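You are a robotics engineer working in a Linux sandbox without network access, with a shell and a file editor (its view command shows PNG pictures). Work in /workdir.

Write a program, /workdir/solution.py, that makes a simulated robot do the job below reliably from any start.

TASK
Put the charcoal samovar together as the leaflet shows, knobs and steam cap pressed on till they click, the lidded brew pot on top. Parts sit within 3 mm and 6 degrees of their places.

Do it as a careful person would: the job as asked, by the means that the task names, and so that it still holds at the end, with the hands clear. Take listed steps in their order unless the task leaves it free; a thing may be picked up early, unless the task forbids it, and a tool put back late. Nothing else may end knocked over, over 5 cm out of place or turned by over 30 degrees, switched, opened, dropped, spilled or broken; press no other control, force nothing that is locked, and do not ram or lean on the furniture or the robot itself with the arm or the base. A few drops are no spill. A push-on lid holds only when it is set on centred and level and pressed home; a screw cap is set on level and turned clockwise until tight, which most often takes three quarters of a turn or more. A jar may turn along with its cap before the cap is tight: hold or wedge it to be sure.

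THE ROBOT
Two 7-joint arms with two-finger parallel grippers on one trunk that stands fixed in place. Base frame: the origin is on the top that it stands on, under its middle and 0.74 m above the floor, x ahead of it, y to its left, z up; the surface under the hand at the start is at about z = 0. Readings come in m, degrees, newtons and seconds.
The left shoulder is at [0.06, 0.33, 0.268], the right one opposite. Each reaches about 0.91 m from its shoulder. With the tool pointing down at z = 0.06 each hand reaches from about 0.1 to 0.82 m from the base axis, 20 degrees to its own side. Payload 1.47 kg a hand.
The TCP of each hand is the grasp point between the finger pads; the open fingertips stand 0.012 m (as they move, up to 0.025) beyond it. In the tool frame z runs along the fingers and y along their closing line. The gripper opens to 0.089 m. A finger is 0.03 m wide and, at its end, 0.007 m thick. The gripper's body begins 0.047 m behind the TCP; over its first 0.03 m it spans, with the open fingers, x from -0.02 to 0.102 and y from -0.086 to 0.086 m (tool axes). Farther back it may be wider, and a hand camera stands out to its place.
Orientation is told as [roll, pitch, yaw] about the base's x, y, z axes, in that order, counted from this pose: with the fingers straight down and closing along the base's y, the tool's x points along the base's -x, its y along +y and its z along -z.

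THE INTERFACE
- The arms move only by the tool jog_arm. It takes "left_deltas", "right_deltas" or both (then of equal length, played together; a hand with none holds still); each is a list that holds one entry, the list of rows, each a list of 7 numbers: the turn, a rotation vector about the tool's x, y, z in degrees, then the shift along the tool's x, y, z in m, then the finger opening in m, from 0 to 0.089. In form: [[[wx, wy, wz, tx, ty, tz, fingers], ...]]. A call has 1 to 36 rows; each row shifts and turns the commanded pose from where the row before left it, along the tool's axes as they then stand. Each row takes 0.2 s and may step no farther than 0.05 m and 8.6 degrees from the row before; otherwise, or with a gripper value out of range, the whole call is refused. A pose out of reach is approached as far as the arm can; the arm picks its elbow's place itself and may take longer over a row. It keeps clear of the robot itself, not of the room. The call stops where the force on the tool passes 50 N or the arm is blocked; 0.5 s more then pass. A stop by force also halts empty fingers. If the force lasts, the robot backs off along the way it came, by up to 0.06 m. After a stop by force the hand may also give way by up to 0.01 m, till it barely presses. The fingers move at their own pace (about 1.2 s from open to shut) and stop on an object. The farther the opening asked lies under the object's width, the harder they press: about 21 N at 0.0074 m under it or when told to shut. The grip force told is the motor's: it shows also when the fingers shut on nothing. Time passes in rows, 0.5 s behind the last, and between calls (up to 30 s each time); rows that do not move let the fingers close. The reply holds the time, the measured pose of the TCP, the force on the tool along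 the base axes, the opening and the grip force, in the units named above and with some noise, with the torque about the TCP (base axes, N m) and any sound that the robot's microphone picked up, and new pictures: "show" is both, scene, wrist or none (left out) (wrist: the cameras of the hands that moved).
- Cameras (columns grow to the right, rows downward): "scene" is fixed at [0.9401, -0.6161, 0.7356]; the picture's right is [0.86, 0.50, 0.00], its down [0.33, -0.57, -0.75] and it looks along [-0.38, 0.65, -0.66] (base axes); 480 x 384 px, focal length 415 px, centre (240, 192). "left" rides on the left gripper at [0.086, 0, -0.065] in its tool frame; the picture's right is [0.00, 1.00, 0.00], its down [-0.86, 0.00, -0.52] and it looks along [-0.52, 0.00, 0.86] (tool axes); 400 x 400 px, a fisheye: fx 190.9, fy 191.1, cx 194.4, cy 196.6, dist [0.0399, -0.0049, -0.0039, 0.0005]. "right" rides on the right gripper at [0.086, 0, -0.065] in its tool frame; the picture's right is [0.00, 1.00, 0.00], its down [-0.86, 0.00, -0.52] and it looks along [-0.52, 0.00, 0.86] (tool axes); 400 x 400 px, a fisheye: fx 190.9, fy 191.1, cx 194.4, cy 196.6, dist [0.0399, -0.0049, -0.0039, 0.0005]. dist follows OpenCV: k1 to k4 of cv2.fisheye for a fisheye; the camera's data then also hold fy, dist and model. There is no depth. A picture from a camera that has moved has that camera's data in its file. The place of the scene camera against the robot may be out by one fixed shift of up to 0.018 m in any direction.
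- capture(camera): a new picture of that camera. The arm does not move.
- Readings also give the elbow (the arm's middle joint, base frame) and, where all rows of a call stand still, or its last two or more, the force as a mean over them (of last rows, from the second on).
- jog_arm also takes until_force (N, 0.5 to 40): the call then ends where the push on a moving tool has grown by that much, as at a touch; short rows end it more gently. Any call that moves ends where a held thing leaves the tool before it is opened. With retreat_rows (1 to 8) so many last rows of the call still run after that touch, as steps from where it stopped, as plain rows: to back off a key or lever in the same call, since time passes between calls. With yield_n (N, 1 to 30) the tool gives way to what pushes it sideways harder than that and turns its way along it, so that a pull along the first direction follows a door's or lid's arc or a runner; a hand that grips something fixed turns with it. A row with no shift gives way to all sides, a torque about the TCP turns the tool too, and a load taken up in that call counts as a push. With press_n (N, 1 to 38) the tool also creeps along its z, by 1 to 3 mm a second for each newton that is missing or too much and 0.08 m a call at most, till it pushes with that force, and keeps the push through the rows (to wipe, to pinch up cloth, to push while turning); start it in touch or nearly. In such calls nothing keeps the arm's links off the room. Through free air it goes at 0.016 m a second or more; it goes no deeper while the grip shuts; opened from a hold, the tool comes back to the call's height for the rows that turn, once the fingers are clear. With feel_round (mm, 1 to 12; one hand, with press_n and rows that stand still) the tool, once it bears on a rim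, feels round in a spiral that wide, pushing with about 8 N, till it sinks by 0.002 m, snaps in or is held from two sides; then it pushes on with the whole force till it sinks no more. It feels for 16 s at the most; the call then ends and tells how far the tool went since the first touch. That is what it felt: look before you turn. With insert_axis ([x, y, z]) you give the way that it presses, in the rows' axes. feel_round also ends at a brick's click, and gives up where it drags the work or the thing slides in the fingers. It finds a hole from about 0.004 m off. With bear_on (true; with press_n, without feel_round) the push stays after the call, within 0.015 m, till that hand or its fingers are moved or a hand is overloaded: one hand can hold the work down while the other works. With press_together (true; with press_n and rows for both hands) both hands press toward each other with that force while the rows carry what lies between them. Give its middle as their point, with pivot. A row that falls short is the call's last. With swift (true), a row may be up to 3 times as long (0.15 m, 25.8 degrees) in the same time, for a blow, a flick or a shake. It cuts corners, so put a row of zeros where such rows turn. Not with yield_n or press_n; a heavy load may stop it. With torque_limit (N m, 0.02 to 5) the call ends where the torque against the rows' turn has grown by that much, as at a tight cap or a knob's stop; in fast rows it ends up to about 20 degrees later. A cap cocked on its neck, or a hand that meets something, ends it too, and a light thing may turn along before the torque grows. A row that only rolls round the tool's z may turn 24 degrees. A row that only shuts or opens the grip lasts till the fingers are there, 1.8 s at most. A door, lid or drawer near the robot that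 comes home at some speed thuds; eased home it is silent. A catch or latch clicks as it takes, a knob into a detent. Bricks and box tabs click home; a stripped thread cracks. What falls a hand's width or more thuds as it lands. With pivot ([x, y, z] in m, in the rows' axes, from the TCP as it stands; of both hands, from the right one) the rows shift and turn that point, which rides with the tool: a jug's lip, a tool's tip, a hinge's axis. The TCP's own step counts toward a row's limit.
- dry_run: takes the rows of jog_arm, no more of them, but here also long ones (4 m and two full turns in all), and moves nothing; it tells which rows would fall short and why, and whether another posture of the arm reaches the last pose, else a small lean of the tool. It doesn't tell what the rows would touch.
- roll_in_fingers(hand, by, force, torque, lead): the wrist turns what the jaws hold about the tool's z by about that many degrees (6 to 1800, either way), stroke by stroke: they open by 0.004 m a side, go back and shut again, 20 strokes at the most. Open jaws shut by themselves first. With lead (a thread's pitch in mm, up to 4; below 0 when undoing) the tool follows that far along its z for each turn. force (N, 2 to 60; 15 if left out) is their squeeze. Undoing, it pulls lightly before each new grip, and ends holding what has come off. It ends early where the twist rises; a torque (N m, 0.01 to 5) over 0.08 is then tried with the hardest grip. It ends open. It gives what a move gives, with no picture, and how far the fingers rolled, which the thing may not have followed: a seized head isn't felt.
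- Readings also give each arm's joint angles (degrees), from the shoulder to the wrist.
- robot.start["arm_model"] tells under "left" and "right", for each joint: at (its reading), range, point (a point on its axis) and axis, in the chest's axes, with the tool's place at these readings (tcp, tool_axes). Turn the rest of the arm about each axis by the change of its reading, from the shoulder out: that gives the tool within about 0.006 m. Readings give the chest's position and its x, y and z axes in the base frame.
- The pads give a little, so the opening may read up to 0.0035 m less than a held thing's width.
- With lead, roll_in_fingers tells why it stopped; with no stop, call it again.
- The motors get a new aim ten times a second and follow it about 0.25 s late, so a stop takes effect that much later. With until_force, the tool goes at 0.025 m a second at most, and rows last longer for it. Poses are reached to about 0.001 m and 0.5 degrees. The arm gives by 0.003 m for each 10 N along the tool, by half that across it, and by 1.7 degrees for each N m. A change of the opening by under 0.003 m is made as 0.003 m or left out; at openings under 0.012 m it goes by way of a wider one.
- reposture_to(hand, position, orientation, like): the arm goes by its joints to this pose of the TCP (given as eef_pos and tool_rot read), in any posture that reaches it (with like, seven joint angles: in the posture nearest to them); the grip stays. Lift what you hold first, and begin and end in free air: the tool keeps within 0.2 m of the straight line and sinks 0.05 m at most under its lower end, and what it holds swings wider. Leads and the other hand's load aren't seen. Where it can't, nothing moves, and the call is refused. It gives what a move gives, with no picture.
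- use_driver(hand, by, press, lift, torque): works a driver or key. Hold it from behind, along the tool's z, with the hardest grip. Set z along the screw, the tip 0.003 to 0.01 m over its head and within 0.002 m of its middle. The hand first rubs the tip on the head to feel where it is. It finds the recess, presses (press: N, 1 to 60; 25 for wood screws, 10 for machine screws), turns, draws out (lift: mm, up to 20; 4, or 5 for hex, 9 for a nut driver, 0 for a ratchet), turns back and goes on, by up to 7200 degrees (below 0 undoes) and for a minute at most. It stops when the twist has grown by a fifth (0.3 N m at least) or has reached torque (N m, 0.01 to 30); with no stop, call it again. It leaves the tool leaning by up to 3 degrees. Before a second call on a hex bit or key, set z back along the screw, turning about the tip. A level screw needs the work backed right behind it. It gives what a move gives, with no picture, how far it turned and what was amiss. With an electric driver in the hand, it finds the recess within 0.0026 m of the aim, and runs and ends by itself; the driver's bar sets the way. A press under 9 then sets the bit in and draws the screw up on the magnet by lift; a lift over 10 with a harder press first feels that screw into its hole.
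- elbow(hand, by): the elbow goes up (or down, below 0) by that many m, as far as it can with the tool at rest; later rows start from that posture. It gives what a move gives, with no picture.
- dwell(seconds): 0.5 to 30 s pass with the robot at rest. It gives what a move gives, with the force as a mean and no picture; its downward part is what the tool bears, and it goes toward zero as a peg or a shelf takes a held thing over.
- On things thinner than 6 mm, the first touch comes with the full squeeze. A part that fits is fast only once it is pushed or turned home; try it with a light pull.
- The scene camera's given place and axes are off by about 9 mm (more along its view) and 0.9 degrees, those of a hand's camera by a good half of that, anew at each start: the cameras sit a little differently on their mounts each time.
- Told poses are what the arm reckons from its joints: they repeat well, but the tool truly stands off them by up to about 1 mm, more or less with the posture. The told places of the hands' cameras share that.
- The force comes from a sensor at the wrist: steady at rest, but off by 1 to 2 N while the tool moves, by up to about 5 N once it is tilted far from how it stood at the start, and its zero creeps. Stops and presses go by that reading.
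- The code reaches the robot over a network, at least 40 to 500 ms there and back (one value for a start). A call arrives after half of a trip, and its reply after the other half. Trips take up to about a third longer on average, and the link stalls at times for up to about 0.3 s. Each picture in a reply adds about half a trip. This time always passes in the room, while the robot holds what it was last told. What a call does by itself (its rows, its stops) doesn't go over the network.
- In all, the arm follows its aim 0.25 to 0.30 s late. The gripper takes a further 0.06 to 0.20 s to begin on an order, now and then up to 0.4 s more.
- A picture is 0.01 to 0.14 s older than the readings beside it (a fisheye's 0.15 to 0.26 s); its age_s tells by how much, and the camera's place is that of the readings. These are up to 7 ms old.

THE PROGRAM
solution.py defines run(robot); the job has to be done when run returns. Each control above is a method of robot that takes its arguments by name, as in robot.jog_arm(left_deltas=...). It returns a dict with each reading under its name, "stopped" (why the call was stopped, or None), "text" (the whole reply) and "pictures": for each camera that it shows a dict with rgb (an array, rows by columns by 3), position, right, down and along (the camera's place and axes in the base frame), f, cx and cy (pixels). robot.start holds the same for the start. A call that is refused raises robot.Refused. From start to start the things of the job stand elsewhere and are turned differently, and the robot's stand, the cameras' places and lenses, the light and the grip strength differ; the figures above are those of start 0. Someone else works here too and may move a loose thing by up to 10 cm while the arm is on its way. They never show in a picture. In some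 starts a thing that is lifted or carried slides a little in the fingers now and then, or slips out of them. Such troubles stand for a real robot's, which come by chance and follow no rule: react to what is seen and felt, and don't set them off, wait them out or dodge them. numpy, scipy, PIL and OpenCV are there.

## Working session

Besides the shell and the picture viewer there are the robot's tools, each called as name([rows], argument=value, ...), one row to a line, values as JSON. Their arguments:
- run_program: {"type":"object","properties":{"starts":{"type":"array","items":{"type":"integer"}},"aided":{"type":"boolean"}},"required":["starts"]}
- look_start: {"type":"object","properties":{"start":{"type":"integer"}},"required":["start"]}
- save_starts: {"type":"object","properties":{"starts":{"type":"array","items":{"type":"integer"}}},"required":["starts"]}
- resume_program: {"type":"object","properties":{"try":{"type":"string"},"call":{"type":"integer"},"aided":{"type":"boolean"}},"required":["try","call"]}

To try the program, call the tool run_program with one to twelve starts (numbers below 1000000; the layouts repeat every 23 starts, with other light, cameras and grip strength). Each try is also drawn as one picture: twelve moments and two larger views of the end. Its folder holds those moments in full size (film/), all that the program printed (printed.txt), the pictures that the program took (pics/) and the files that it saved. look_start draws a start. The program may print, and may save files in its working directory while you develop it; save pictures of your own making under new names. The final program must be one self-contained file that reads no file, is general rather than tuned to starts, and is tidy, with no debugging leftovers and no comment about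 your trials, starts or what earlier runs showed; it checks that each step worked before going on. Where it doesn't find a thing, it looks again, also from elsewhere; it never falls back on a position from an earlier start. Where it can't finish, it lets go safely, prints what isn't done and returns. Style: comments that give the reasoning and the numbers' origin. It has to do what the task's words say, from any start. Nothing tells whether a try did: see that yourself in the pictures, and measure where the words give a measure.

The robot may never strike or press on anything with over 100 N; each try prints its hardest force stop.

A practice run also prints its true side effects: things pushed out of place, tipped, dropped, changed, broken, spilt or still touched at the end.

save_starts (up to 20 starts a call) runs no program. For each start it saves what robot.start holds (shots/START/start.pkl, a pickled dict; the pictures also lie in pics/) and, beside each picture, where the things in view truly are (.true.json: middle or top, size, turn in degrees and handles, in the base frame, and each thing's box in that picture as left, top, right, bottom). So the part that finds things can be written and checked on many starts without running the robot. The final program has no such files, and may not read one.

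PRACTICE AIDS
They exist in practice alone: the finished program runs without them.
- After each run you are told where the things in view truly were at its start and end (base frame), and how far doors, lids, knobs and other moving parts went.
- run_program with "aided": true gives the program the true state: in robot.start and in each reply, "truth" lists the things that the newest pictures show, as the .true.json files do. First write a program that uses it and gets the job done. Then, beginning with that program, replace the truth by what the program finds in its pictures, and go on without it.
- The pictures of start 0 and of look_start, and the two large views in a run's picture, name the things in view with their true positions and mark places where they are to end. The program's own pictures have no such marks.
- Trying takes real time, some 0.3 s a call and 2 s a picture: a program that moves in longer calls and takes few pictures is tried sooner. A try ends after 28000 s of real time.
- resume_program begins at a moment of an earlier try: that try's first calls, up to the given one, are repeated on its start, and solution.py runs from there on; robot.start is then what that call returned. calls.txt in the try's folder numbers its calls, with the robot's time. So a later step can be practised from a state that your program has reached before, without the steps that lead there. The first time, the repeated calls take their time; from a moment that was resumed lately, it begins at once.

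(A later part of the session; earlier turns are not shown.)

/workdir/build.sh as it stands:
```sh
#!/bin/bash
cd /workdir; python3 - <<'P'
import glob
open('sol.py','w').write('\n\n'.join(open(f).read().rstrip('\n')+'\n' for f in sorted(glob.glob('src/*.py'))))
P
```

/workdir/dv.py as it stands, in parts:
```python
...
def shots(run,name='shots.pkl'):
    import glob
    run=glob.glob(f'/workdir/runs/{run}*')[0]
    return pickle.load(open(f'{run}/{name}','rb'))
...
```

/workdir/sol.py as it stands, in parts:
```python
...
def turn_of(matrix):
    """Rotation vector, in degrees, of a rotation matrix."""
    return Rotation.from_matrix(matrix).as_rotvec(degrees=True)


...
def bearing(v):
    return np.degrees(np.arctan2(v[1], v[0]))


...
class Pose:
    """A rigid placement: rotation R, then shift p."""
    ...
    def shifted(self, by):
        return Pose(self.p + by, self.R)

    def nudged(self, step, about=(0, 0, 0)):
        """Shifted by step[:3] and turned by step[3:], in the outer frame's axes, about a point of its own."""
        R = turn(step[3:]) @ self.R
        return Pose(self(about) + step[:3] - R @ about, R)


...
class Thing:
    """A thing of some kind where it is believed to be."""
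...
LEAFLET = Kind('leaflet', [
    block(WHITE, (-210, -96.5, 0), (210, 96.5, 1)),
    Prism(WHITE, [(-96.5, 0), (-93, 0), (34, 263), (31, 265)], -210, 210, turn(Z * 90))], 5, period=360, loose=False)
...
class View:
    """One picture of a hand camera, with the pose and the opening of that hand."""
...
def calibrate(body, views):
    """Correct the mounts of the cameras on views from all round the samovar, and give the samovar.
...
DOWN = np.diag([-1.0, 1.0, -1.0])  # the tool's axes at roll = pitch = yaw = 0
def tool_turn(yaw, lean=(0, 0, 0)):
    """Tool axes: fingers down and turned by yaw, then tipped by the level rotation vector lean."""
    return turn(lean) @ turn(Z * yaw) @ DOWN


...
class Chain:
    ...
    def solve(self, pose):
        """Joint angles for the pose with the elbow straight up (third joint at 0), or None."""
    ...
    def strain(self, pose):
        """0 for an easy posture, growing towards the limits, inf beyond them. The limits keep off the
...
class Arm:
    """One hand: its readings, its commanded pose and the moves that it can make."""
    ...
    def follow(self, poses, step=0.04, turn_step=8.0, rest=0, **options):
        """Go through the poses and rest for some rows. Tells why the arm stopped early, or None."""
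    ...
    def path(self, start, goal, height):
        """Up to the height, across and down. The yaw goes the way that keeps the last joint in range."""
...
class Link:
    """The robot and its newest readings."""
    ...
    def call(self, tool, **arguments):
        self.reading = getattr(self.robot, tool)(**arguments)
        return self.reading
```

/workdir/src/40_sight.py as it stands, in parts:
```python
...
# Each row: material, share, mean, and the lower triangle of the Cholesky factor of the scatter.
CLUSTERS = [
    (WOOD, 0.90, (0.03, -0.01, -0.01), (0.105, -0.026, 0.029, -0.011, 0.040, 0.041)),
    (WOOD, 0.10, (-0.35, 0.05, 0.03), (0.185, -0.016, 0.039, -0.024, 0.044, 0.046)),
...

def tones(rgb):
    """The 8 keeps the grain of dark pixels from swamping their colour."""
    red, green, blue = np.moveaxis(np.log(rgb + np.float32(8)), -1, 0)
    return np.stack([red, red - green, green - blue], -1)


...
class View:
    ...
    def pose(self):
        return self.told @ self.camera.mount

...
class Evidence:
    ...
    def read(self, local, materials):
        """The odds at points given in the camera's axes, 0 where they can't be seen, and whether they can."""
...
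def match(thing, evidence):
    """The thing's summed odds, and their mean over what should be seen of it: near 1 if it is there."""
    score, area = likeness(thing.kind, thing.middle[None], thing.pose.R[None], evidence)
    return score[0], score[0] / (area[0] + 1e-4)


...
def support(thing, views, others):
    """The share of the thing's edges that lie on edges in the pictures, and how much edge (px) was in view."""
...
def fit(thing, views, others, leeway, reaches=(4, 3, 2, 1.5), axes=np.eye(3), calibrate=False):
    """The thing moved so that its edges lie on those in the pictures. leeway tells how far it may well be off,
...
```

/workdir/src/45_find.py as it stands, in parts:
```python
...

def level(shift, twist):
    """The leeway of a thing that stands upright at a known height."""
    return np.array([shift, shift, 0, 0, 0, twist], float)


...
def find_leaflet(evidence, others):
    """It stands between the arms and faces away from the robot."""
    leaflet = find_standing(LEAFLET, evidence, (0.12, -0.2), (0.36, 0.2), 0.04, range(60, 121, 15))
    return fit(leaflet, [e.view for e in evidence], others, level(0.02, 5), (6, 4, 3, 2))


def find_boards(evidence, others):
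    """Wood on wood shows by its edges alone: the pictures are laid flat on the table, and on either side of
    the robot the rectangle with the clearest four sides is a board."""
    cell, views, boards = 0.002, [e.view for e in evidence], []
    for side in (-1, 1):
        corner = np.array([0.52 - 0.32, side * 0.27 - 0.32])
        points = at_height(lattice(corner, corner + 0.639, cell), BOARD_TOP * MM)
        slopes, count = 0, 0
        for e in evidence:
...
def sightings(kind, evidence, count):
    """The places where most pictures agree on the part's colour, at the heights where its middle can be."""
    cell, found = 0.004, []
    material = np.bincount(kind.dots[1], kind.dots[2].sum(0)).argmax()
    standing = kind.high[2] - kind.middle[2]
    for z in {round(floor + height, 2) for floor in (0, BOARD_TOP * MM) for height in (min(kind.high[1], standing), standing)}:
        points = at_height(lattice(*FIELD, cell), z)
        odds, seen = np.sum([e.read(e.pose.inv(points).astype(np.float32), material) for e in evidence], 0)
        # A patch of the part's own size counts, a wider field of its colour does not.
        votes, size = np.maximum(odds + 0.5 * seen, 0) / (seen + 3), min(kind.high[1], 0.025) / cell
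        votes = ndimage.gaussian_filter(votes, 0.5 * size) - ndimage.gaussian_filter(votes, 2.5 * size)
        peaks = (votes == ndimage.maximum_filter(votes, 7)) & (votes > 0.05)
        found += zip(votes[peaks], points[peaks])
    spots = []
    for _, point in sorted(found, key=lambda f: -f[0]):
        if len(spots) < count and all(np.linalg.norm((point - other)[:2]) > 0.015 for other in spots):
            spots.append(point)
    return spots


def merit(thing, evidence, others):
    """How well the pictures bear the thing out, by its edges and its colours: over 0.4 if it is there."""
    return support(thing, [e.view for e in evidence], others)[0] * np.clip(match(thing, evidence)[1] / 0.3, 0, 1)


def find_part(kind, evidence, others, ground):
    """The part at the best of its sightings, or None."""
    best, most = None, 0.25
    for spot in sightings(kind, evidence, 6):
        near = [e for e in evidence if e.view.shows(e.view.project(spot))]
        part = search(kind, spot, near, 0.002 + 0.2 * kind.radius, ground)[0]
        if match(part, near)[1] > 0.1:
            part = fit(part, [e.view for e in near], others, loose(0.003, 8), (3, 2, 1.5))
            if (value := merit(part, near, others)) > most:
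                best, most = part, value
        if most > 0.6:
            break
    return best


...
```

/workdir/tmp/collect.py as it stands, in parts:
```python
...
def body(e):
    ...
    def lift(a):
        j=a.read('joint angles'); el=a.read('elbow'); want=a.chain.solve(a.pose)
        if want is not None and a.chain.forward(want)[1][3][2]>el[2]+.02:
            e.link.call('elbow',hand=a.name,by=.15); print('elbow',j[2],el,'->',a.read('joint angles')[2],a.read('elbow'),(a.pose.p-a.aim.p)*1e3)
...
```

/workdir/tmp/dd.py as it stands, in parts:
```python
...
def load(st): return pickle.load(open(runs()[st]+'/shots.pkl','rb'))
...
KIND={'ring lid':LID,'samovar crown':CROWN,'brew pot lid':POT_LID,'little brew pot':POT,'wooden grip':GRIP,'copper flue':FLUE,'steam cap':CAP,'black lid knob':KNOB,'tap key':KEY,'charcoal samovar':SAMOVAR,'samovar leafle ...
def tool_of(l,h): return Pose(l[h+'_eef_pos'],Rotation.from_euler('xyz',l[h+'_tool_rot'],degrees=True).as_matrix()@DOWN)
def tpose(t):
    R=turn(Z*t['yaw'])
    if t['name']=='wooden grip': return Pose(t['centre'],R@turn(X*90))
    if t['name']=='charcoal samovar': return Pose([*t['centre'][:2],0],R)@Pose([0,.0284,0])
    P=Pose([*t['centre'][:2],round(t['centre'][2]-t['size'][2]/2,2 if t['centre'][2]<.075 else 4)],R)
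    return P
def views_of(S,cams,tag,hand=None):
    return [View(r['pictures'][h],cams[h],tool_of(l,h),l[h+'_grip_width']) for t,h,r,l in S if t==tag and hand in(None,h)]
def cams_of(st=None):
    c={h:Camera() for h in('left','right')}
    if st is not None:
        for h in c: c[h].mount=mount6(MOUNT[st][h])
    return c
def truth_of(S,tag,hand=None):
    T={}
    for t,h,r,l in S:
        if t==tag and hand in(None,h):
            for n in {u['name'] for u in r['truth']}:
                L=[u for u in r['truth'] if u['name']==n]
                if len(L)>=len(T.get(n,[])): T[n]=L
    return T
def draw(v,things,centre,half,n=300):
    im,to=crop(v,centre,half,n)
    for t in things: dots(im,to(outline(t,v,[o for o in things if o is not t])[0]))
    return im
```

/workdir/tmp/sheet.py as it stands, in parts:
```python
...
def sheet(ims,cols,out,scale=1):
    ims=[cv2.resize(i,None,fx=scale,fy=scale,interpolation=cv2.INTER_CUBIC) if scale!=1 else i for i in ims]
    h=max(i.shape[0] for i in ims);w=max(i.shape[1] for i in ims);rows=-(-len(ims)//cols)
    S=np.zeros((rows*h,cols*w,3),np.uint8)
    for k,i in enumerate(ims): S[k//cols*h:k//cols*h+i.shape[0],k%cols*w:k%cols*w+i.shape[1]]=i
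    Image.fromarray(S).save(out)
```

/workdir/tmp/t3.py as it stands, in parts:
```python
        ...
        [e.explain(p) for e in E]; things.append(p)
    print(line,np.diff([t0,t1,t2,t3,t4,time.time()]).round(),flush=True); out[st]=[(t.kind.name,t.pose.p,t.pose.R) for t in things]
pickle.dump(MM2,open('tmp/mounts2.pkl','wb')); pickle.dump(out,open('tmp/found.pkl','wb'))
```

```bash
cd /workdir; python3 - <<'E'
s=open('src/40_sight.py').read()
a=s.index("CLUSTERS = [\n"); b=s.index("\n\n\ndef tones")
s=s[:a]+"CLUSTERS = [\n"+open('tmp/clusters.txt').read().rstrip().rstrip(',')+"]"+s[b:]
open('src/40_sight.py','w').write(s)
s=open('src/45_find.py').read()
a=s.index("    return fit(leaflet,"); b=s.index("def find_boards")
s=s[:a]+'''    # Its printed frame makes rival edges, so the fit is begun from several places.
    views = [e.view for e in evidence]
    fits = [fit(Thing(LEAFLET, leaflet.pose.nudged(np.array([x, y, 0, 0, 0, yaw]))), views, others, level(0.03, 8),
                (12, 8, 5, 3, 2)) for x, y, yaw in ((0, 0, 0), (0.01, 0.02, 4), (0.01, -0.02, -4))]
    return max(fits, key=lambda thing: support(thing, views, others)[0])


'''+s[b:]
s=s.replace('''    spots = []
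    for _, point in sorted(found, key=lambda f: -f[0]):
        if len(spots) < count and all(np.linalg.norm((point - other)[:2]) > 0.015 for other in spots):
            spots.append(point)
    return spots''','''    best = []
    for vote, point in sorted(found, key=lambda f: -f[0]):
        if len(best) < count and all(np.linalg.norm((point - other)[:2]) > 0.015 for _, other in best):
            best.append((vote, point))
    return best''')
s=s.replace("best, most = None, 0.25\n    for spot in sightings(kind, evidence, 6):","best, most = None, 0.3\n    for vote, spot in sightings(kind, evidence, 6):")
s=s.replace("(value := merit(part, near, others))","(value := merit(part, near, others) + 0.5 * vote)").replace("if most > 0.6:","if most > 0.85:")
s=s.replace("            if (value :=","            if DEBUG: DEBUG.append((kind.name, part.middle, vote, merit(part, near, others), match(part, near)[1]))\n            if (value :=").replace("def level(","DEBUG = []\n\n\ndef level(")
open('src/45_find.py','w').write(s)
s=open('tmp/t3.py').read()
s=s.replace("out={};","DEBUG.append(0); out={}; good={}; bad={};").replace("    print(line,np.diff","""    for n,c,vote,m,sh in DEBUG[1:]:
        d=min(np.linalg.norm(u['centre']-c) for nn in T if nn in KIND and KIND[nn].name==n for u in T[nn])
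        if st not in(1,15): (good if d<.01 else bad).setdefault(n,[]).append((m+.5*vote,vote,m,sh))
    del DEBUG[1:]
    print(line,np.diff""")
s+="for n in good: print(n,'good min',np.array(sorted(good[n])[:2]).ravel(),'bad max',np.array(sorted(bad.get(n,[]))[-2:]).ravel())\n"
open('tmp/t3.py','w').write(s)
E
./build.sh; ./py tmp/t3.py | grep -v ' body ' | sed 's/ | [a-z ]* [0-4] 0\.[0-9]*//g'
```

```text
   leaf 2.3mm/-0.1 pol 0.6mm/-0.5 dry 1.8mm/-0.9 [2. 7. 3. 3. 9.]
   leaf 4.9mm/-0.1 pol 0.2mm/0.3 dry 1.5mm/0.4 [2. 7. 3. 3. 5.]
   leaf 3.4mm/0.2 pol 1.4mm/0.5 dry 1.0mm/-0.2 t93/0 [2. 7. 4. 3. 5.]
   leaf 2.8mm/0.1 pol 50.6mm/178.8 dry 0.3mm/0.1 | flue 6 0.51 | p key 406 0.20 t166/0 |  grip 5 0.37 |  grip 5 0.53 |  knob 333 0.39 t83/0 |  knob 331 0.31 t82/0 | m cap 366 0.19 t83/0 [ 2.  7.  3.  3. 15.]
   leaf 3.2mm/-0.0 pol 2.5mm/0.3 dry 1.7mm/-0.4 |  knob 5 0.72 |  knob 5 0.67 [2. 6. 3. 3. 6.]
   leaf 5.5mm/-0.8 pol 3.3mm/-1.1 dry 0.5mm/-0.1 t1/117 t170/0 | m cap 6 0.46 [ 2.  7.  3.  3. 15.]
   leaf 3.6mm/0.2 pol 0.3mm/-0.4 dry 0.8mm/-0.3 [2. 6. 3. 2. 6.]
   leaf 4.3mm/-0.2 pol 1.4mm/-0.0 dry 1.3mm/0.3 [2. 7. 3. 3. 6.]
   leaf 2.3mm/-0.1 pol 1.5mm/-0.0 dry 0.6mm/0.1 t172/0 t9/180 [2. 7. 3. 3. 7.]
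   leaf 2.1mm/0.4 pol 0.9mm/-0.1 dry 0.3mm/-0.3 [2. 7. 3. 3. 6.]
   leaf 2.3mm/-0.5 pol 0.5mm/-0.1 dry 0.9mm/0.3 t2/81 t2/154 t168/0 [3. 6. 3. 3. 9.]
   leaf 4.0mm/-0.0 pol 0.8mm/-0.5 dry 1.4mm/-0.2 t23/78 [2. 7. 3. 3. 6.]
ring lid good min [0.97 0.69 0.63 0.95 0.98 0.65 0.65 0.91] bad max [0.42 0.68 0.08 0.11]
flue good min [0.9  0.68 0.56 0.82 0.98 0.69 0.63 0.78] bad max []
brew pot good min [0.92 0.62 0.61 0.84 0.95 0.43 0.73 0.85] bad max [0.7  0.47 0.46 0.34]
crown good min [0.68 0.45 0.45 0.86 0.69 0.43 0.47 0.89] bad max [0.21 0.33 0.04 0.07 0.24 0.29 0.1  0.09]
pot lid good min [1.02 0.56 0.74 0.92 1.06 0.58 0.78 0.93] bad max []
tap key good min [0.81 0.62 0.5  0.85 0.96 0.79 0.57 0.84] bad max [0.55 0.75 0.17 0.15 0.61 0.77 0.23 0.21]
wooden grip good min [0.98 0.69 0.64 0.85 1.01 0.73 0.65 0.84] bad max []
lid knob good min [0.94 0.74 0.57 0.59 0.98 0.61 0.67 0.76] bad max [0.5  0.73 0.14 0.75 0.51 0.66 0.18 0.73]
steam cap good min [0.9  0.65 0.57 0.56 0.95 0.67 0.62 0.74] bad max []
```

```bash
cd /workdir
cat > tmp/t8.py <<'E'
from dd import *
S=shots('010'); C=cams_of(); print([t for t,*_ in S if t!='cal'])
T=truth_of(S,'cal')['charcoal samovar'][0]; m9=pickle.load(open('tmp/m009.pkl','rb')); 
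for h in C:
    CV=views_of(S,C,'cal',h); sam=calibrate(Thing(BODY,Pose(tpose(T).p+[.005,.005,0])),CV); print(h,C[h].mount.p*1e3,turn_of(C[h].mount.R),sam.pose.p*1e3,bearing(sam.pose.R[:,0]),support(sam,CV,[]))
print(m9,tpose(T).p*1e3,T['yaw'])
pickle.dump(({h:C[h].mount for h in C},sam.pose),open('tmp/r010.pkl','wb'))
ims=[]
for t,h,r,l in S:
    if t.split()[0] in('shut','over','after'): ims.append(r['pictures'][h]['rgb'][60:340,50:350])
sheet(ims,6,'tmp/a.png')
E
./py tmp/t8.py
```

```text
['around wooden grip', 'shut wooden grip', 'held wooden grip', 'seen wooden grip', 'seen wooden grip', 'seen wooden grip', 'seen wooden grip', 'seen wooden grip', 'seen wooden grip', 'held wooden grip', 'over wooden grip', 'touch wooden grip', 'felt wooden grip', 'after wooden grip', 'around wooden grip', 'shut wooden grip', 'held wooden grip', 'lost wooden grip', 'around wooden grip', 'shut wooden grip', 'held wooden grip', 'over wooden grip', 'touch wooden grip', 'felt wooden grip', 'after wooden grip', 'around tap key', 'shut tap key', 'held tap key', 'over tap key', 'touch tap key', 'felt tap key', 'after tap key', 'pre copper flue', 'around copper flue', 'shut copper flue', 'held copper flue', 'over copper flue', 'touch copper flue', 'felt copper flue', 'after copper flue', 'around ring lid', 'shut ring lid', 'held ring lid', 'over ring lid', 'touch ring lid', 'felt ring lid', 'after ring lid', 'around steam cap', 'shut steam cap', 'held steam cap', 'over steam cap', 'touch steam cap', 'felt steam cap', 'after steam cap', 'pressed steam cap', 'pre black lid knob', 'around black lid knob', 'shut black lid knob', 'held black lid knob', 'over black lid knob', 'touch black lid knob', 'felt black lid knob', 'after black lid knob', 'pressed black lid knob', 'around black lid knob',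 'shut black lid knob', 'held black lid knob', 'over black lid knob', 'touch black lid knob', 'felt black lid knob', 'after black lid knob', 'pressed black lid knob', 'around samovar crown', 'shut samovar crown', 'held samovar crown', 'seen samovar crown', 'seen samovar crown', 'seen samovar crown', 'seen samovar crown', 'seen samovar crown', 'seen samovar crown', 'held samovar crown', 'over samovar crown', 'touch samovar crown', 'felt samovar crown', 'after samovar crown', 'pre little brew pot', 'around little brew pot', 'shut little brew pot', 'held little brew pot', 'seen little brew pot', 'seen little brew pot', 'seen little brew pot', 'seen little brew pot', 'seen little brew pot', 'seen little brew pot', 'held little brew pot', 'over little brew pot', 'touch little brew pot', 'felt little brew pot', 'after little brew pot', 'around brew pot lid', 'shut brew pot lid', 'held brew pot lid', 'seen brew pot lid', 'seen brew pot lid', 'seen brew pot lid', 'seen brew pot lid', 'seen brew pot lid', 'seen brew pot lid', 'held brew pot lid', 'over brew pot lid', 'touch brew pot lid', 'felt brew pot lid', 'after brew pot lid', 'end', 'end', 'end', 'end', 'end', 'end', 'end', 'end', 'end', 'end']
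left [-0.82 -1.31  5.2 ] [-0.34 -0.03 -0.3 ] [495.62  39.03  -0.  ] 89.85058702344477 (np.float64(0.6735408914823013), np.float64(4472.350965010139))
right [-0.89  1.16  6.09] [-0.25  0.29 -0.37] [496.21  38.77   0.  ] 89.93277483026668 (np.float64(0.6928193243523811), np.float64(3559.5584607144697))
{'left': [array([-0.  , -0.  ,  0.  , -0.26, -0.01, -0.46, -0.  , -0.  ,  0.  ]), array([0.01, 0.01, 0.01, 0.6 , 0.6 , 0.6 , 0.  , 0.  , 0.  ])], 'right': [array([-0.  ,  0.  ,  0.01, -0.42,  0.4 , -0.3 ,  0.  , -0.  , -0.  ]), array([0.01, 0.01, 0.01, 0.6 , 0.6 , 0.6 , 0.  , 0.  , 0.  ])]} [496.6  39.    0. ] 90.0
```

View /workdir/tmp/a.png

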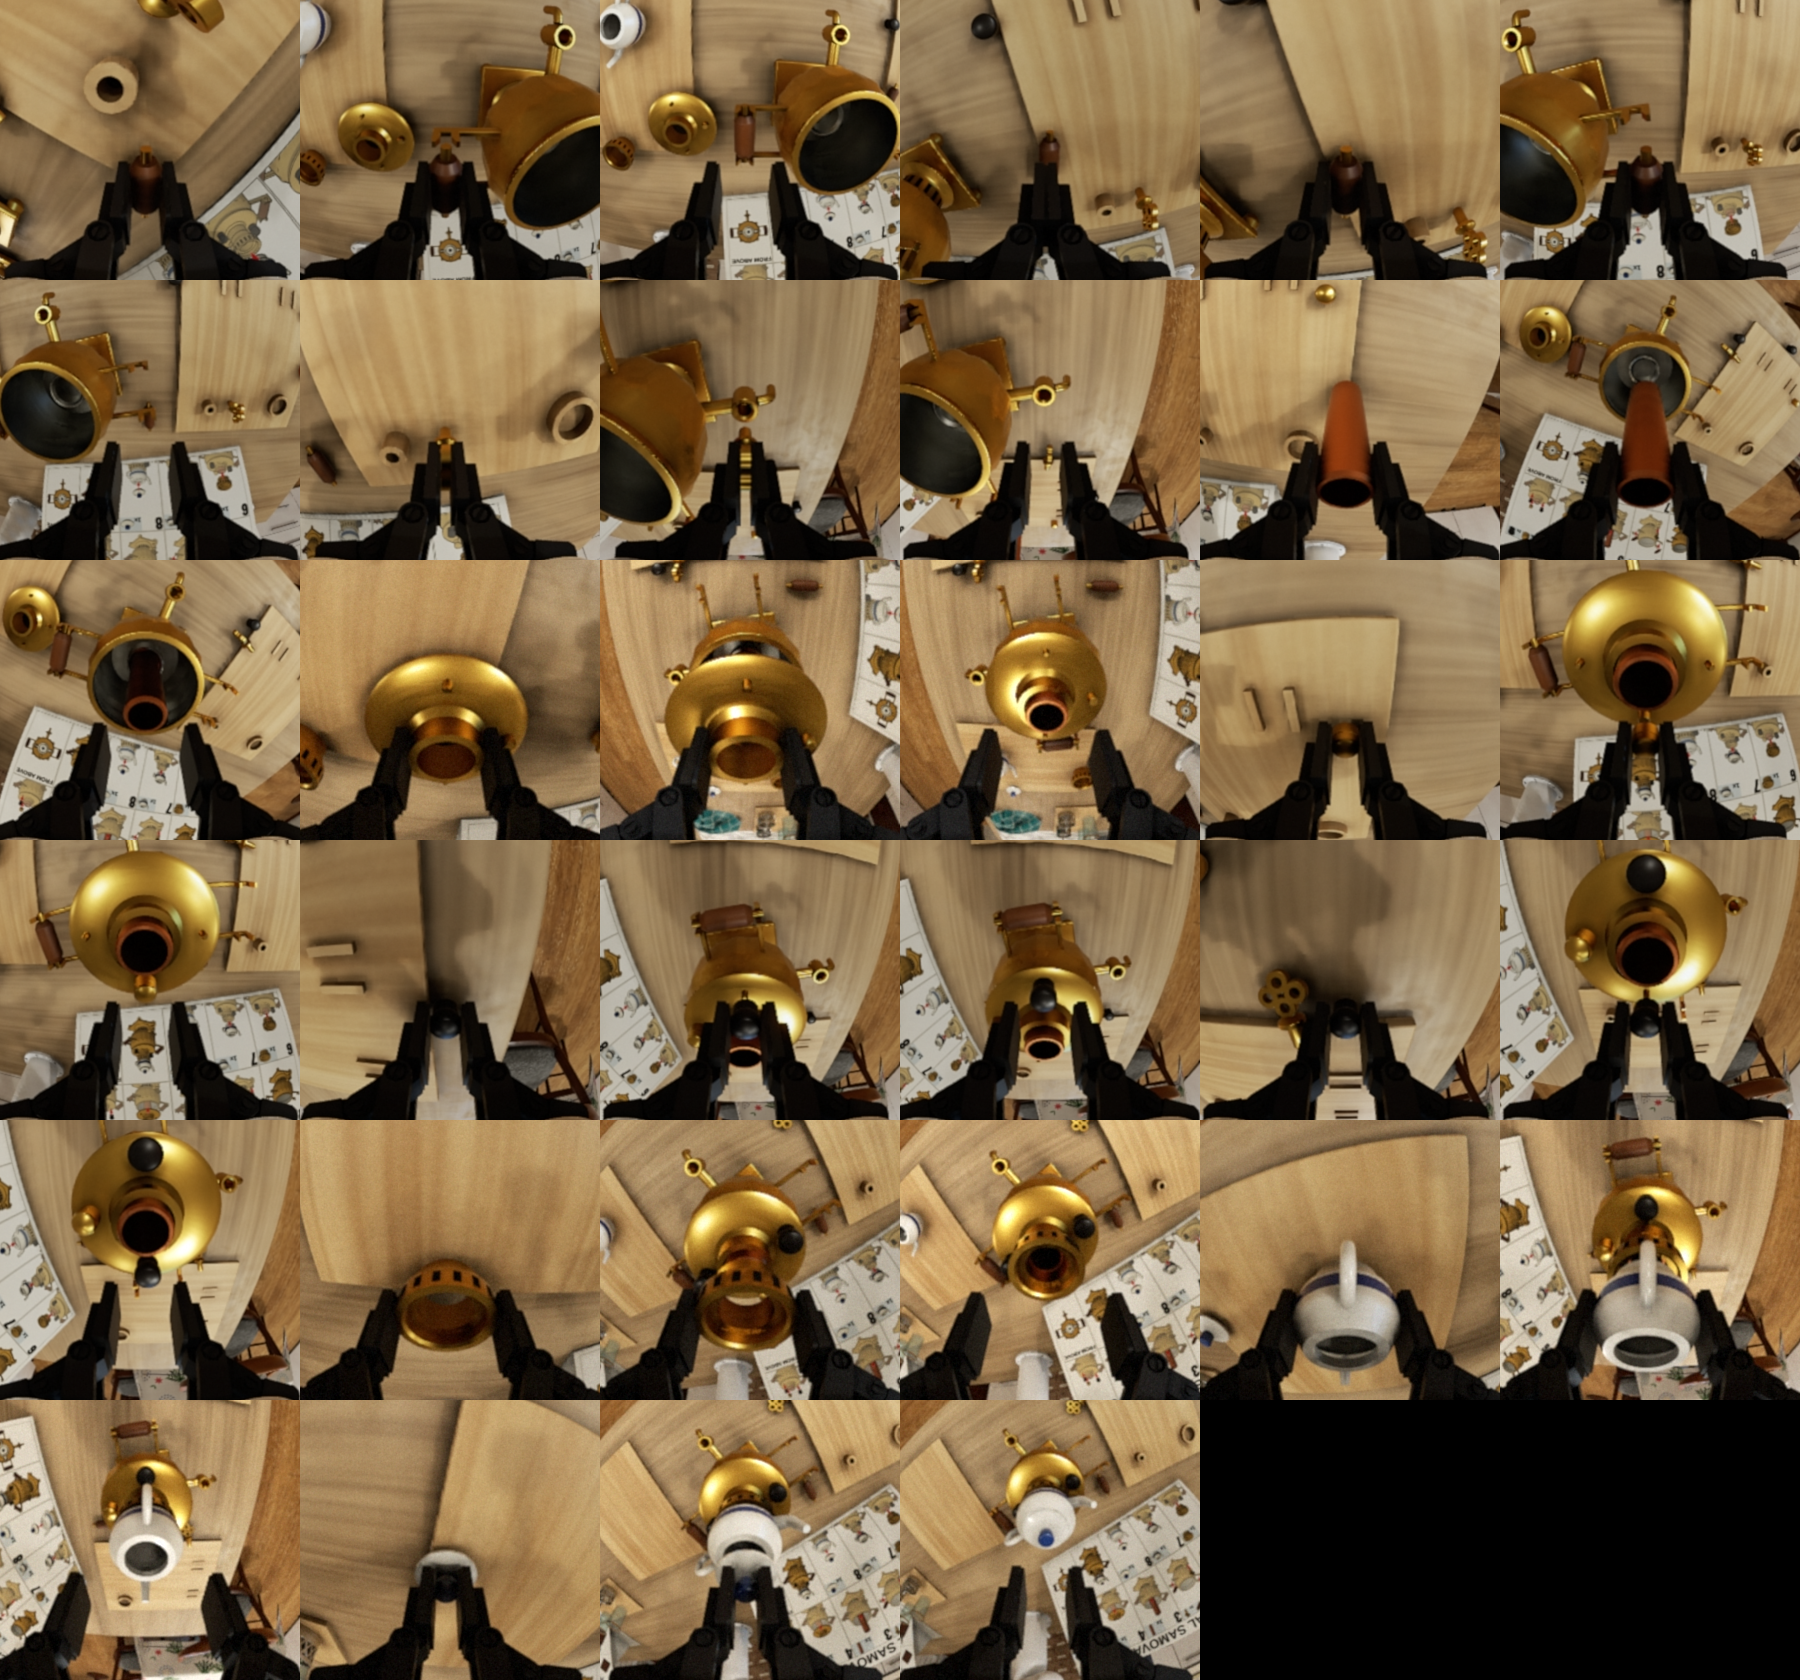

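```bash
cd /workdir; cat > tmp/t9.py <<'E'
from dd import *
S=shots('010'); C=cams_of(); Mo,sam=pickle.load(open('tmp/r010.pkl','rb'))
for h in C: C[h].mount=Mo[h]
ims=[]
for t,h,r,l in S:
    w=t.split()[0]; name=t[len(w)+1:]
    if w not in('shut','held','over','touch'): continue
    T=tool_of(l,h); v=View(r['pictures'][h],C[h],T,l[h+'_grip_width']); k=KIND[name]
    if w=='shut':
        us=[u for u in r['truth'] if u['name']==name]
        if not us: us=[u for u in prev[2]['truth'] if u['name']==name]
        u=min(us,key=lambda u:np.linalg.norm(u['centre']-T.p)); held=T.inv@tpose(u); m=held(k.middle); held=held.shifted(-Y*m[1]); print(name,m*1e3)
    if l[h+'_grip_width']<.003: continue
    p0=Thing(k,T@held); p=fit(p0,[v],[],np.array([.002,.0003,.002,.5,4,3*(k.period==360)]),(4,3,2,1.5),T.R)
    d=np.r_[(p.middle-p0.middle)@T.R*1e3,turn_of(p.pose.R@p0.pose.R.T)@T.R]; print('  ',w,d,np.array(support(p0,[v],[])),round(support(p,[v],[])[0],2))
    if w in('held','over') and k in(KEY,CAP,KNOB,POT_LID,GRIP): ims.append(draw(v,[p],p.middle,k.radius*1.3+.004,300))
    prev=(t,h,r,l)
sheet(ims,6,'tmp/a.png')
E
sed -i "s/    if w not in('shut'/    if w=='around': prev=(t,h,r,l)\n    if w not in('shut'/" tmp/t9.py; ./py tmp/t9.py
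```

```text
wooden grip [ 0.65 -0.36 17.9 ]
   shut [-0.51 -0.02  0.68  0.    0.32  0.  ] [  0.49 131.05] 0.52
   held [-0.03 -0.05  0.63  0.    0.37  0.  ] [  0.48 131.1 ] 0.57
   held [-0.5   0.09  1.13 -0.   -1.26  0.  ] [  0.52 131.09] 0.64
   over [ 0.07  0.23  0.68 -0.   -0.42  0.  ] [  0.45 131.09] 0.66
   touch [0.   0.26 0.12 0.   0.56 0.  ] [  0.27 132.47] 0.37
wooden grip [-19.5    3.83  68.37]
wooden grip [ 0.45  0.45 17.5 ]
   shut [-0.23  0.11  0.48  0.    0.66  0.  ] [  0.45 131.15] 0.5
   held [-0.82 -0.03  1.23 -0.    0.07 -0.  ] [  0.56 131.12] 0.71
   over [-0.44  0.33  0.71  0.    0.44  0.  ] [  0.47 132.61] 0.72
   touch [-0.76  0.3   0.8   0.    0.45  0.  ] [  0.53 131.12] 0.71
tap key [-0.06  0.67 28.85]
   shut [ 0.04 -0.03  0.61  0.01  0.09 -0.  ] [ 0.4  47.62] 0.48
   held [-0.09 -0.1   0.68  0.08 -0.43 -0.  ] [ 0.71 47.68] 0.75
   over [-0.16  0.22  0.08 -0.19 -1.09  0.  ] [ 0.53 47.68] 0.72
   touch [-0.29  0.01  0.24  0.01 -1.34 -0.  ] [ 0.2  47.69] 0.25
copper flue [-0.21  1.07 59.  ]
   shut [-0.47  0.48  0.85 -0.44  0.49 -0.  ] [  0.51 234.01] 0.71
   held [-0.4   0.65  0.84 -0.43  0.37  0.  ] [  0.47 234.12] 0.81
   over [-0.63  0.26  1.25 -0.02  0.65 -0.  ] [  0.52 233.84] 0.64
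   touch [0.01 0.19 0.84 0.4  0.51 0.  ] [  0.27 235.51] 0.36
ring lid [-0.89 -0.55 26.3 ]
   shut [-0.25 -0.73  0.31 -0.03  0.2   0.65] [  0.47 463.87] 0.76
   held [-0.36 -0.13  0.34  0.08  0.28  0.65] [  0.56 465.74] 0.63
   over [-0.29  0.48  0.59 -0.09 -0.01  0.04] [  0.59 465.  ] 0.74
   touch [-0.28  0.35  0.18 -0.35  0.01  0.17] [  0.47 468.74] 0.58
steam cap [ 0.51  0.3  21.45]
   shut [-0.02  0.05  0.62 -0.01  0.46 -0.  ] [ 0.37 59.23] 0.53
   held [-0.15  0.08  1.44 -0.02 -0.1  -0.  ] [ 0.3 59.2] 0.7
   over [ 0.02  0.08  0.53 -0.01 -0.78  0.  ] [ 0.38 59.1 ] 0.49
   touch [ 0.58  0.01  0.74 -0.   -0.    0.  ] [ 0.08 59.27] 0.31
black lid knob [-0.53 -0.3  25.4 ]
   shut [-0.45  0.1  -0.16 -0.01 -0.1   0.  ] [ 0.34 84.37] 0.44
   held [-1.5   0.36  1.15 -0.1  -1.36  0.  ] [ 0.5  84.35] 0.76
   over [-1.13  0.29 -0.32 -0.09  0.64  0.  ] [ 0.23 84.28] 0.64
   touch [-0.59  0.35 -0.13 -0.11  0.16 -0.  ] [ 0.41 83.4 ] 0.73
black lid knob [-0.31  0.45 25.2 ]
   shut [-0.49  0.08 -0.05 -0.02 -0.22  0.  ] [ 0.36 90.1 ] 0.46
   held [-0.42  0.18  0.72 -0.05 -0.46  0.  ] [ 0.48 90.22] 0.57
   over [-0.01  0.13  0.87 -0.02 -0.22 -0.  ] [ 0.34 82.78] 0.49
   touch [ 0.22  0.1   0.39 -0.01  0.12  0.  ] [ 0.28 82.81] 0.36
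samovar crown [ 0.67 -0.65 24.5 ]
   shut [-0.04 -0.28 -0.18 -0.06  0.41 -0.  ] [  0.41 358.22] 0.46
   held [-0.36 -0.24 -0.15 -0.    0.18  0.  ] [  0.46 358.14] 0.59
   held [ 0.43 -0.33 -0.47 -0.01  0.21  0.  ] [  0.52 358.23] 0.58
   over [-1.4  -0.02  0.38  0.   -0.38  0.  ] [  0.32 358.47] 0.47
   touch [-0.22 -0.19 -0.48  0.04  1.07  0.  ] [  0.28 358.11] 0.41
little brew pot [-0.21 -0.68 15.5 ]
   shut [ 0.48 -0.34  0.21 -0.25  0.27  0.54] [  0.48 527.66] 0.69
   held [ 0.29 -0.37 -0.42 -0.29  0.28  0.42] [  0.54 533.73] 0.72
   held [ 1.   -0.32 -0.2  -0.24  0.16  0.3 ] [  0.46 527.63] 0.71
   over [ 1.9  -0.72 -0.72 -0.06  0.24  0.43] [  0.37 532.85] 0.75
   touch [ 1.99 -0.75 -0.38 -0.22 -0.    0.54] [  0.26 531.12] 0.69
brew pot lid [-0.18  0.21 27.  ]
   shut [-0.5  -0.43  0.25  0.03  1.81 -0.  ] [  0.48 160.82] 0.67
   held [-0.51 -0.39  0.19  0.05  0.31 -0.  ] [  0.41 160.61] 0.53
   held [-0.32 -0.31  0.31  0.05 -0.64 -0.  ] [  0.49 160.6 ] 0.56
   over [-0.04 -0.02 -0.35 -0.01 -1.33  0.  ] [  0.47 162.26] 0.49
   touch [ 1.81  0.01 -1.47  0.01  0.51 -0.  ] [  0.29 160.8 ] 0.42
```

View /workdir/tmp/a.png

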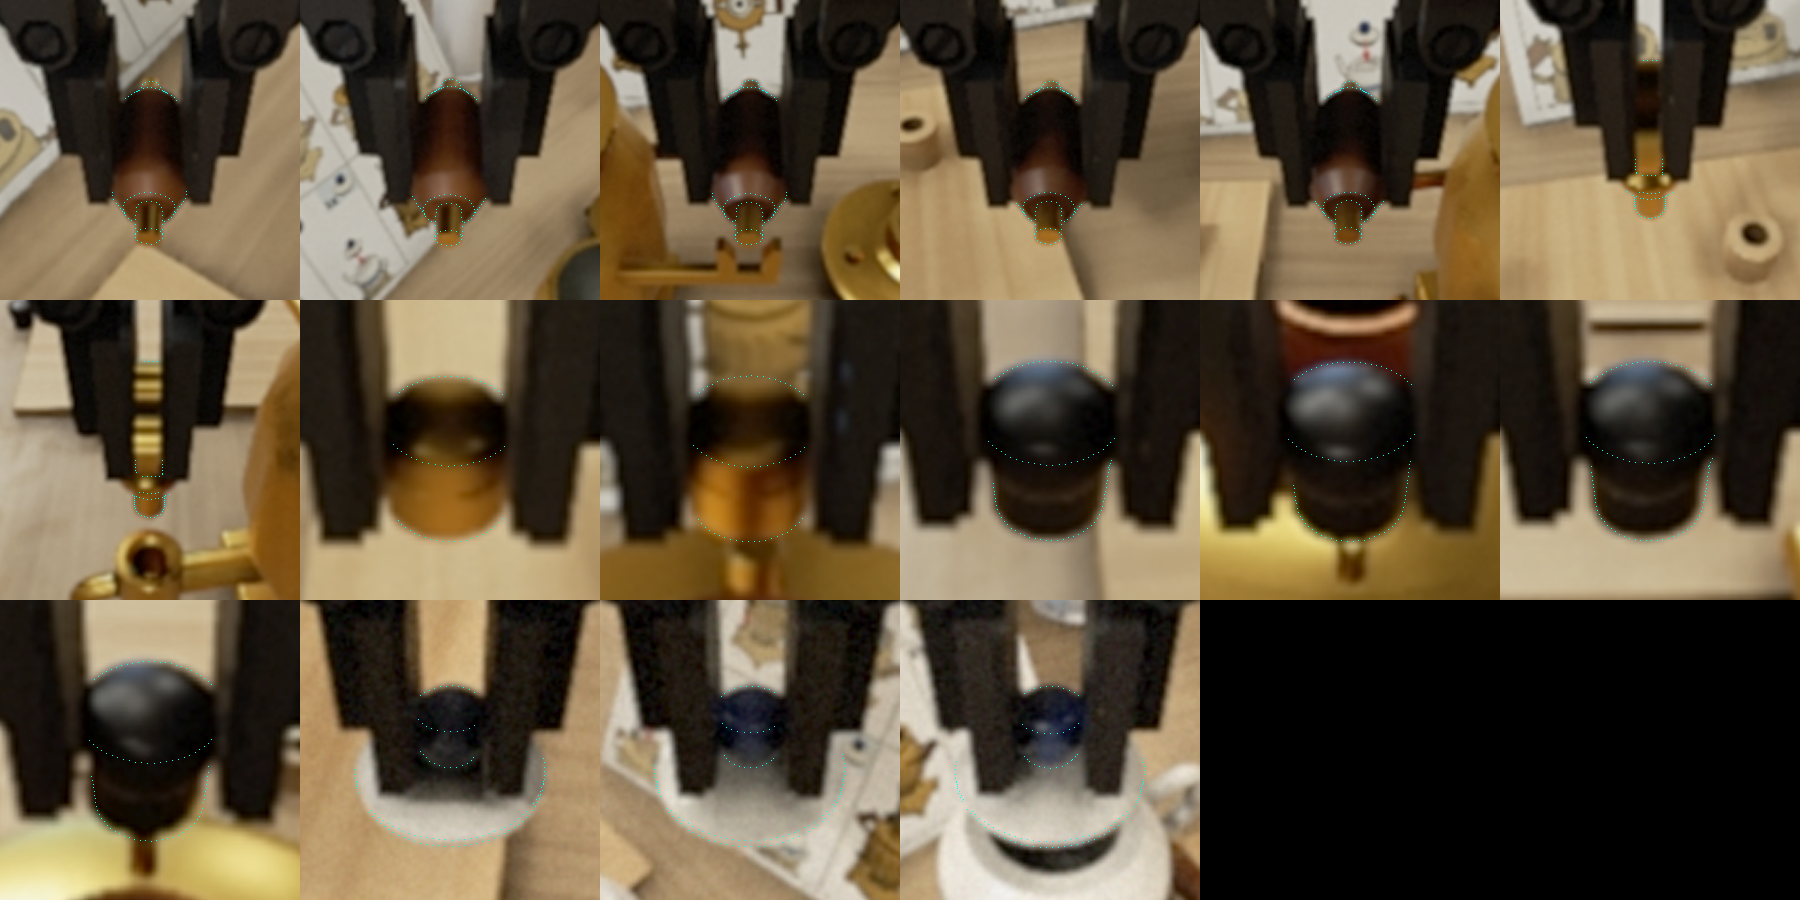

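```bash
cd /workdir; cat > solution.py <<'E'
import sys; sys.path.insert(0,'/workdir')
from sol import *
import time
np.set_printoptions(precision=1,suppress=True,linewidth=160)
def run(robot):
    link=Link(robot); L,R=Arm(link,'left'),Arm(link,'right')
    def say(a,tag,goal):
        print(tag,'t',link.reading['t'],a.read('joint angles'),'err',(a.pose.p-goal.p)*1e3,turn_of(a.pose.R@goal.R.T),link.reading['stopped'])
    def rep(a,g):
        yaw=Rotation.from_matrix(g.R@DOWN).as_euler('xyz',degrees=True)
        try: link.call('reposture_to',hand=a.name,position=g.p.tolist(),orientation=yaw.tolist(),like=a.chain.solve(g).tolist()); a.aim=g; say(a,' rep',g)
        except robot.Refused as e: print('refused',e)
    g=Pose([.3,.47,.33],tool_turn(180)); L.follow(L.path(L.aim,g,.35)); say(L,'park',g); rep(L,g); print(link.reading['text'][:400])
    a=R
    for k,(p,yaw,lean) in enumerate((((.3,-.47,.33),180,(0,0,0)),((.6,-.3,.25),60,(0,0,0)),((.6,-.3,.25),300,(0,0,0)),((.6,.05,.3),100,(0,0,0)),((.4,-.3,.25),250,(0,0,0)),((.5,-.3,.2),180,(45,0,0)),((.5,-.3,.2),180,(-45,0,0)),((.5,-.3,.2),90,(0,-45,0)),((.5,-.3,.2),90,(0,40,0)),((.7,0,.25),200,(0,-15,0)))):
        g=Pose(p,tool_turn(yaw,lean)); print(k,a.chain.strain(g))
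        a.follow(a.path(a.aim,g,.25)); say(a,'jog',g)
        if k in(3,7):
            for _ in range(2): link.call('elbow',hand=a.name,by=.2); say(a,' elb',g)
            a.follow([g],rest=2); say(a,' rest',g)
        if k%3!=1: rep(a,g); a.follow([g],rest=2); say(a,' rest',g)
    for p,yaw in(((.5,-.3,.3),60),((.6,0,.3),290),((.3,-.47,.33),180)): rep(a,Pose(p,tool_turn(yaw)))
E
./build.sh
```

```text
(no output)
```

run_program(starts=[11], aided=true)

```text
start 11: the program ran to its end; ended at 110 s after 37 calls; force stops 0; side effects: none; picture: runs/013_start11/film.png
truly, at the start (base frame, m): charcoal samovar middle [0.525, 0.039, 0.075], turned 90.0 degrees; copper flue middle [0.511, -0.339, 0.07], turned 36.0 degrees; ring lid middle [0.448, 0.221, 0.026], turned -171.0 degrees; tap key middle [0.44, -0.193, 0.037], turned -9.0 degrees; wooden grip middle [0.388, -0.113, 0.019], turned 36.0 degrees; wooden grip middle [0.504, -0.11, 0.019], turned 76.0 degrees; samovar crown middle [0.404, 0.342, 0.027], turned 1.0 degrees; little brew pot middle [0.601, 0.279, 0.036], turned -15.0 degrees; brew pot lid middle [0.581, 0.422, 0.023], turned 129.0 degrees; black lid knob middle [0.682, -0.205, 0.011], turned 169.0 degrees; black lid knob middle [0.62, -0.09, 0.011], turned -157.0 degrees; steam cap middle [0.605, -0.311, 0.019], turned 127.0 degrees; samovar leaflet middle [0.213, -0.051, 0.133], turned 98.0 degrees; drying board middle [0.542, 0.316, 0.005], turned 88.0 degrees; polishing board middle [0.527, -0.222, 0.015], turned 92.0 degrees
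truly, at the end (base frame, m): charcoal samovar middle [0.525, 0.039, 0.075], turned 90.0 degrees; copper flue middle [0.511, -0.339, 0.07], turned 36.0 degrees; ring lid middle [0.448, 0.221, 0.026], turned -171.0 degrees; tap key middle [0.44, -0.193, 0.037], turned -9.0 degrees; wooden grip middle [0.388, -0.113, 0.019], turned 36.0 degrees; wooden grip middle [0.504, -0.11, 0.019], turned 76.0 degrees; samovar crown middle [0.404, 0.342, 0.027], turned 1.0 degrees; little brew pot middle [0.601, 0.279, 0.036], turned -15.0 degrees; brew pot lid middle [0.581, 0.422, 0.023], turned 129.0 degrees; black lid knob middle [0.682, -0.205, 0.011], turned 169.0 degrees; black lid knob middle [0.62, -0.09, 0.011], turned -157.0 degrees; steam cap middle [0.605, -0.311, 0.019], turned 127.0 degrees; gilt-rimmed glass middle [0.338, 0.635, 0.051], turned 90.0 degrees; glass holder middle [0.422, 0.608, 0.038], turned 90.0 degrees; glass board middle [0.38, 0.67, 0.005], turned 90.0 degrees; gilt-rimmed glass middle [0.338, 0.755, 0.051], turned 90.0 degrees
 0.1] None
 rep t 52.6 [ 38.6  49.9 -11.4  31.5   8.9  98.9 112.5] err [ 0.3 -0.2 -0.3] [0.2 0.  0.1] None
 rest t 54.1 [ 38.6  49.9 -11.4  31.5   8.9  98.9 112.5] err [ 0.3 -0.2 -0.3] [0.2 0.  0.1] None
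4 (0.0, array([  5.1, -26. ,   0. , 138.2,  -0. ,  67.8, -64.9]))
jog t 59.2 [ 31.9 -28.5 -23.  137.8 -11.3  69.1 -54.7] err [-0.6  0.4  0.5] [0.2 0.  0.1] None
5 (0.0, array([-16.3,   4.9,   0. , 122.8,  44.9,  74.1, -37.8]))
jog t 63.6 [ 26.    6.7 -44.  122.3  48.4  77.3 -40.2] err [-0.6 -0.3  0.7] [ 0.1  0.1 -0.1] None
 rep t 65.5 [-14.6   4.9  -1.8 122.7  45.   74.2 -37.8] err [0.  0.1 0.1] [ 0.   0.1 -0.1] None
 rest t 67.0 [-14.5   5.   -1.9 122.7  45.   74.2 -37.8] err [0.  0.2 0. ] [ 0.   0.1 -0.1] None
6 (0.0, array([ 23.9,   8.7,   0. , 117.5, -41.2,  79.2,  41.3]))
jog t 71.0 [  2.7   9.5  22.4 117.  -43.8  81.5  43.3] err [0.2 0.  0.4] [-0.   0.  -0.1] None
 rep t 72.5 [ 18.5   8.7   5.6 117.4 -41.7  79.7  41.8] err [-0.4  0.1 -0.1] [ 0.1 -0.  -0.1] None
 rest t 73.9 [ 18.4   8.7   5.7 117.4 -41.7  79.7  41.8] err [-0.4  0.1 -0.2] [ 0.1 -0.  -0.1] None
7 (inf, None)
jog t 79.6 [-20.9 -18.6  15.6 161.7 -40.8 -11.9 129.5] err [ 0.1  0.1 -0.6] [ 0.1 -0.1 -0.1] None
 elb t 80.7 [-20.7 -18.7  15.4 161.7 -40.8 -11.8 129.5] err [ 0.1 -0.1 -0.1] [-0.  -0.1 -0.1] None
 elb t 81.8 [-20.7 -18.6  15.4 161.7 -40.8 -11.8 129.5] err [ 0.1 -0.1 -0.2] [-0.  -0.1 -0.1] None
 rest t 83.2 [-20.7 -18.6  15.4 161.7 -40.8 -11.8 129.5] err [ 0.1 -0.1 -0.2] [-0.  -0.1 -0.1] None
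8 (0.0, array([  2.8,  30.6,   0. ,  81.3,   1.9, 108. ,  92.8]))
jog t 87.0 [ 25.5  34.  -31.2  81.1  12.8 109.5  82.2] err [-0.4  0.1  0. ] [0.1 0.  0.2] None
 rep t 88.7 [  3.3  30.6  -0.7  81.1   2.2 108.2  92.7] err [0.3 0.  0.5] [ 0.   0.  -0.2] None
 rest t 90.1 [  3.4  30.7  -0.9  81.1   2.3 108.2  92.6] err [0.2 0.1 0.3] [ 0.   0.  -0.2] None
9 (0.0062006578046058395, array([29.5, 43.4,  0. , 55. , -7.9, 68.6, 11.5]))
jog t 95.7 [ 21.4  44.8  16.   53.7 -20.3  70.8  16.2] err [-0.2  0.3  0.4] [-0.3  0.1  0.1] None
 rep t 97.1 [29.1 43.7  0.8 54.3 -8.6 69.1 11.7] err [0.2 0.  0.6] [-0.2  0.   0.1] None
 rest t 98.5 [29.1 43.7  0.9 54.4 -8.7 69.1 11.7] err [0.1 0.1 0.2] [-0.2  0.   0.1] None
 rep t 101.7 [  8.   -7.5  -3.7 113.3  -0.6  74.1 124.4] err [-0.2  0.3 -0.2] [-0.1 -0.   0. ] None
 rep t 106.7 [ 30.1  35.4   2.3  55.8  -1.2  88.8 -77.9] err [-0.5  0.1  0.5] [ 0.1  0.  -0.1] None
 rep t 109.4 [-28.6 -39.7  -1.3 134.4  -0.6  85.1 -29.3] err [-0.1  0.1 -0.8] [ 0.1 -0.2 -0.2] None
```

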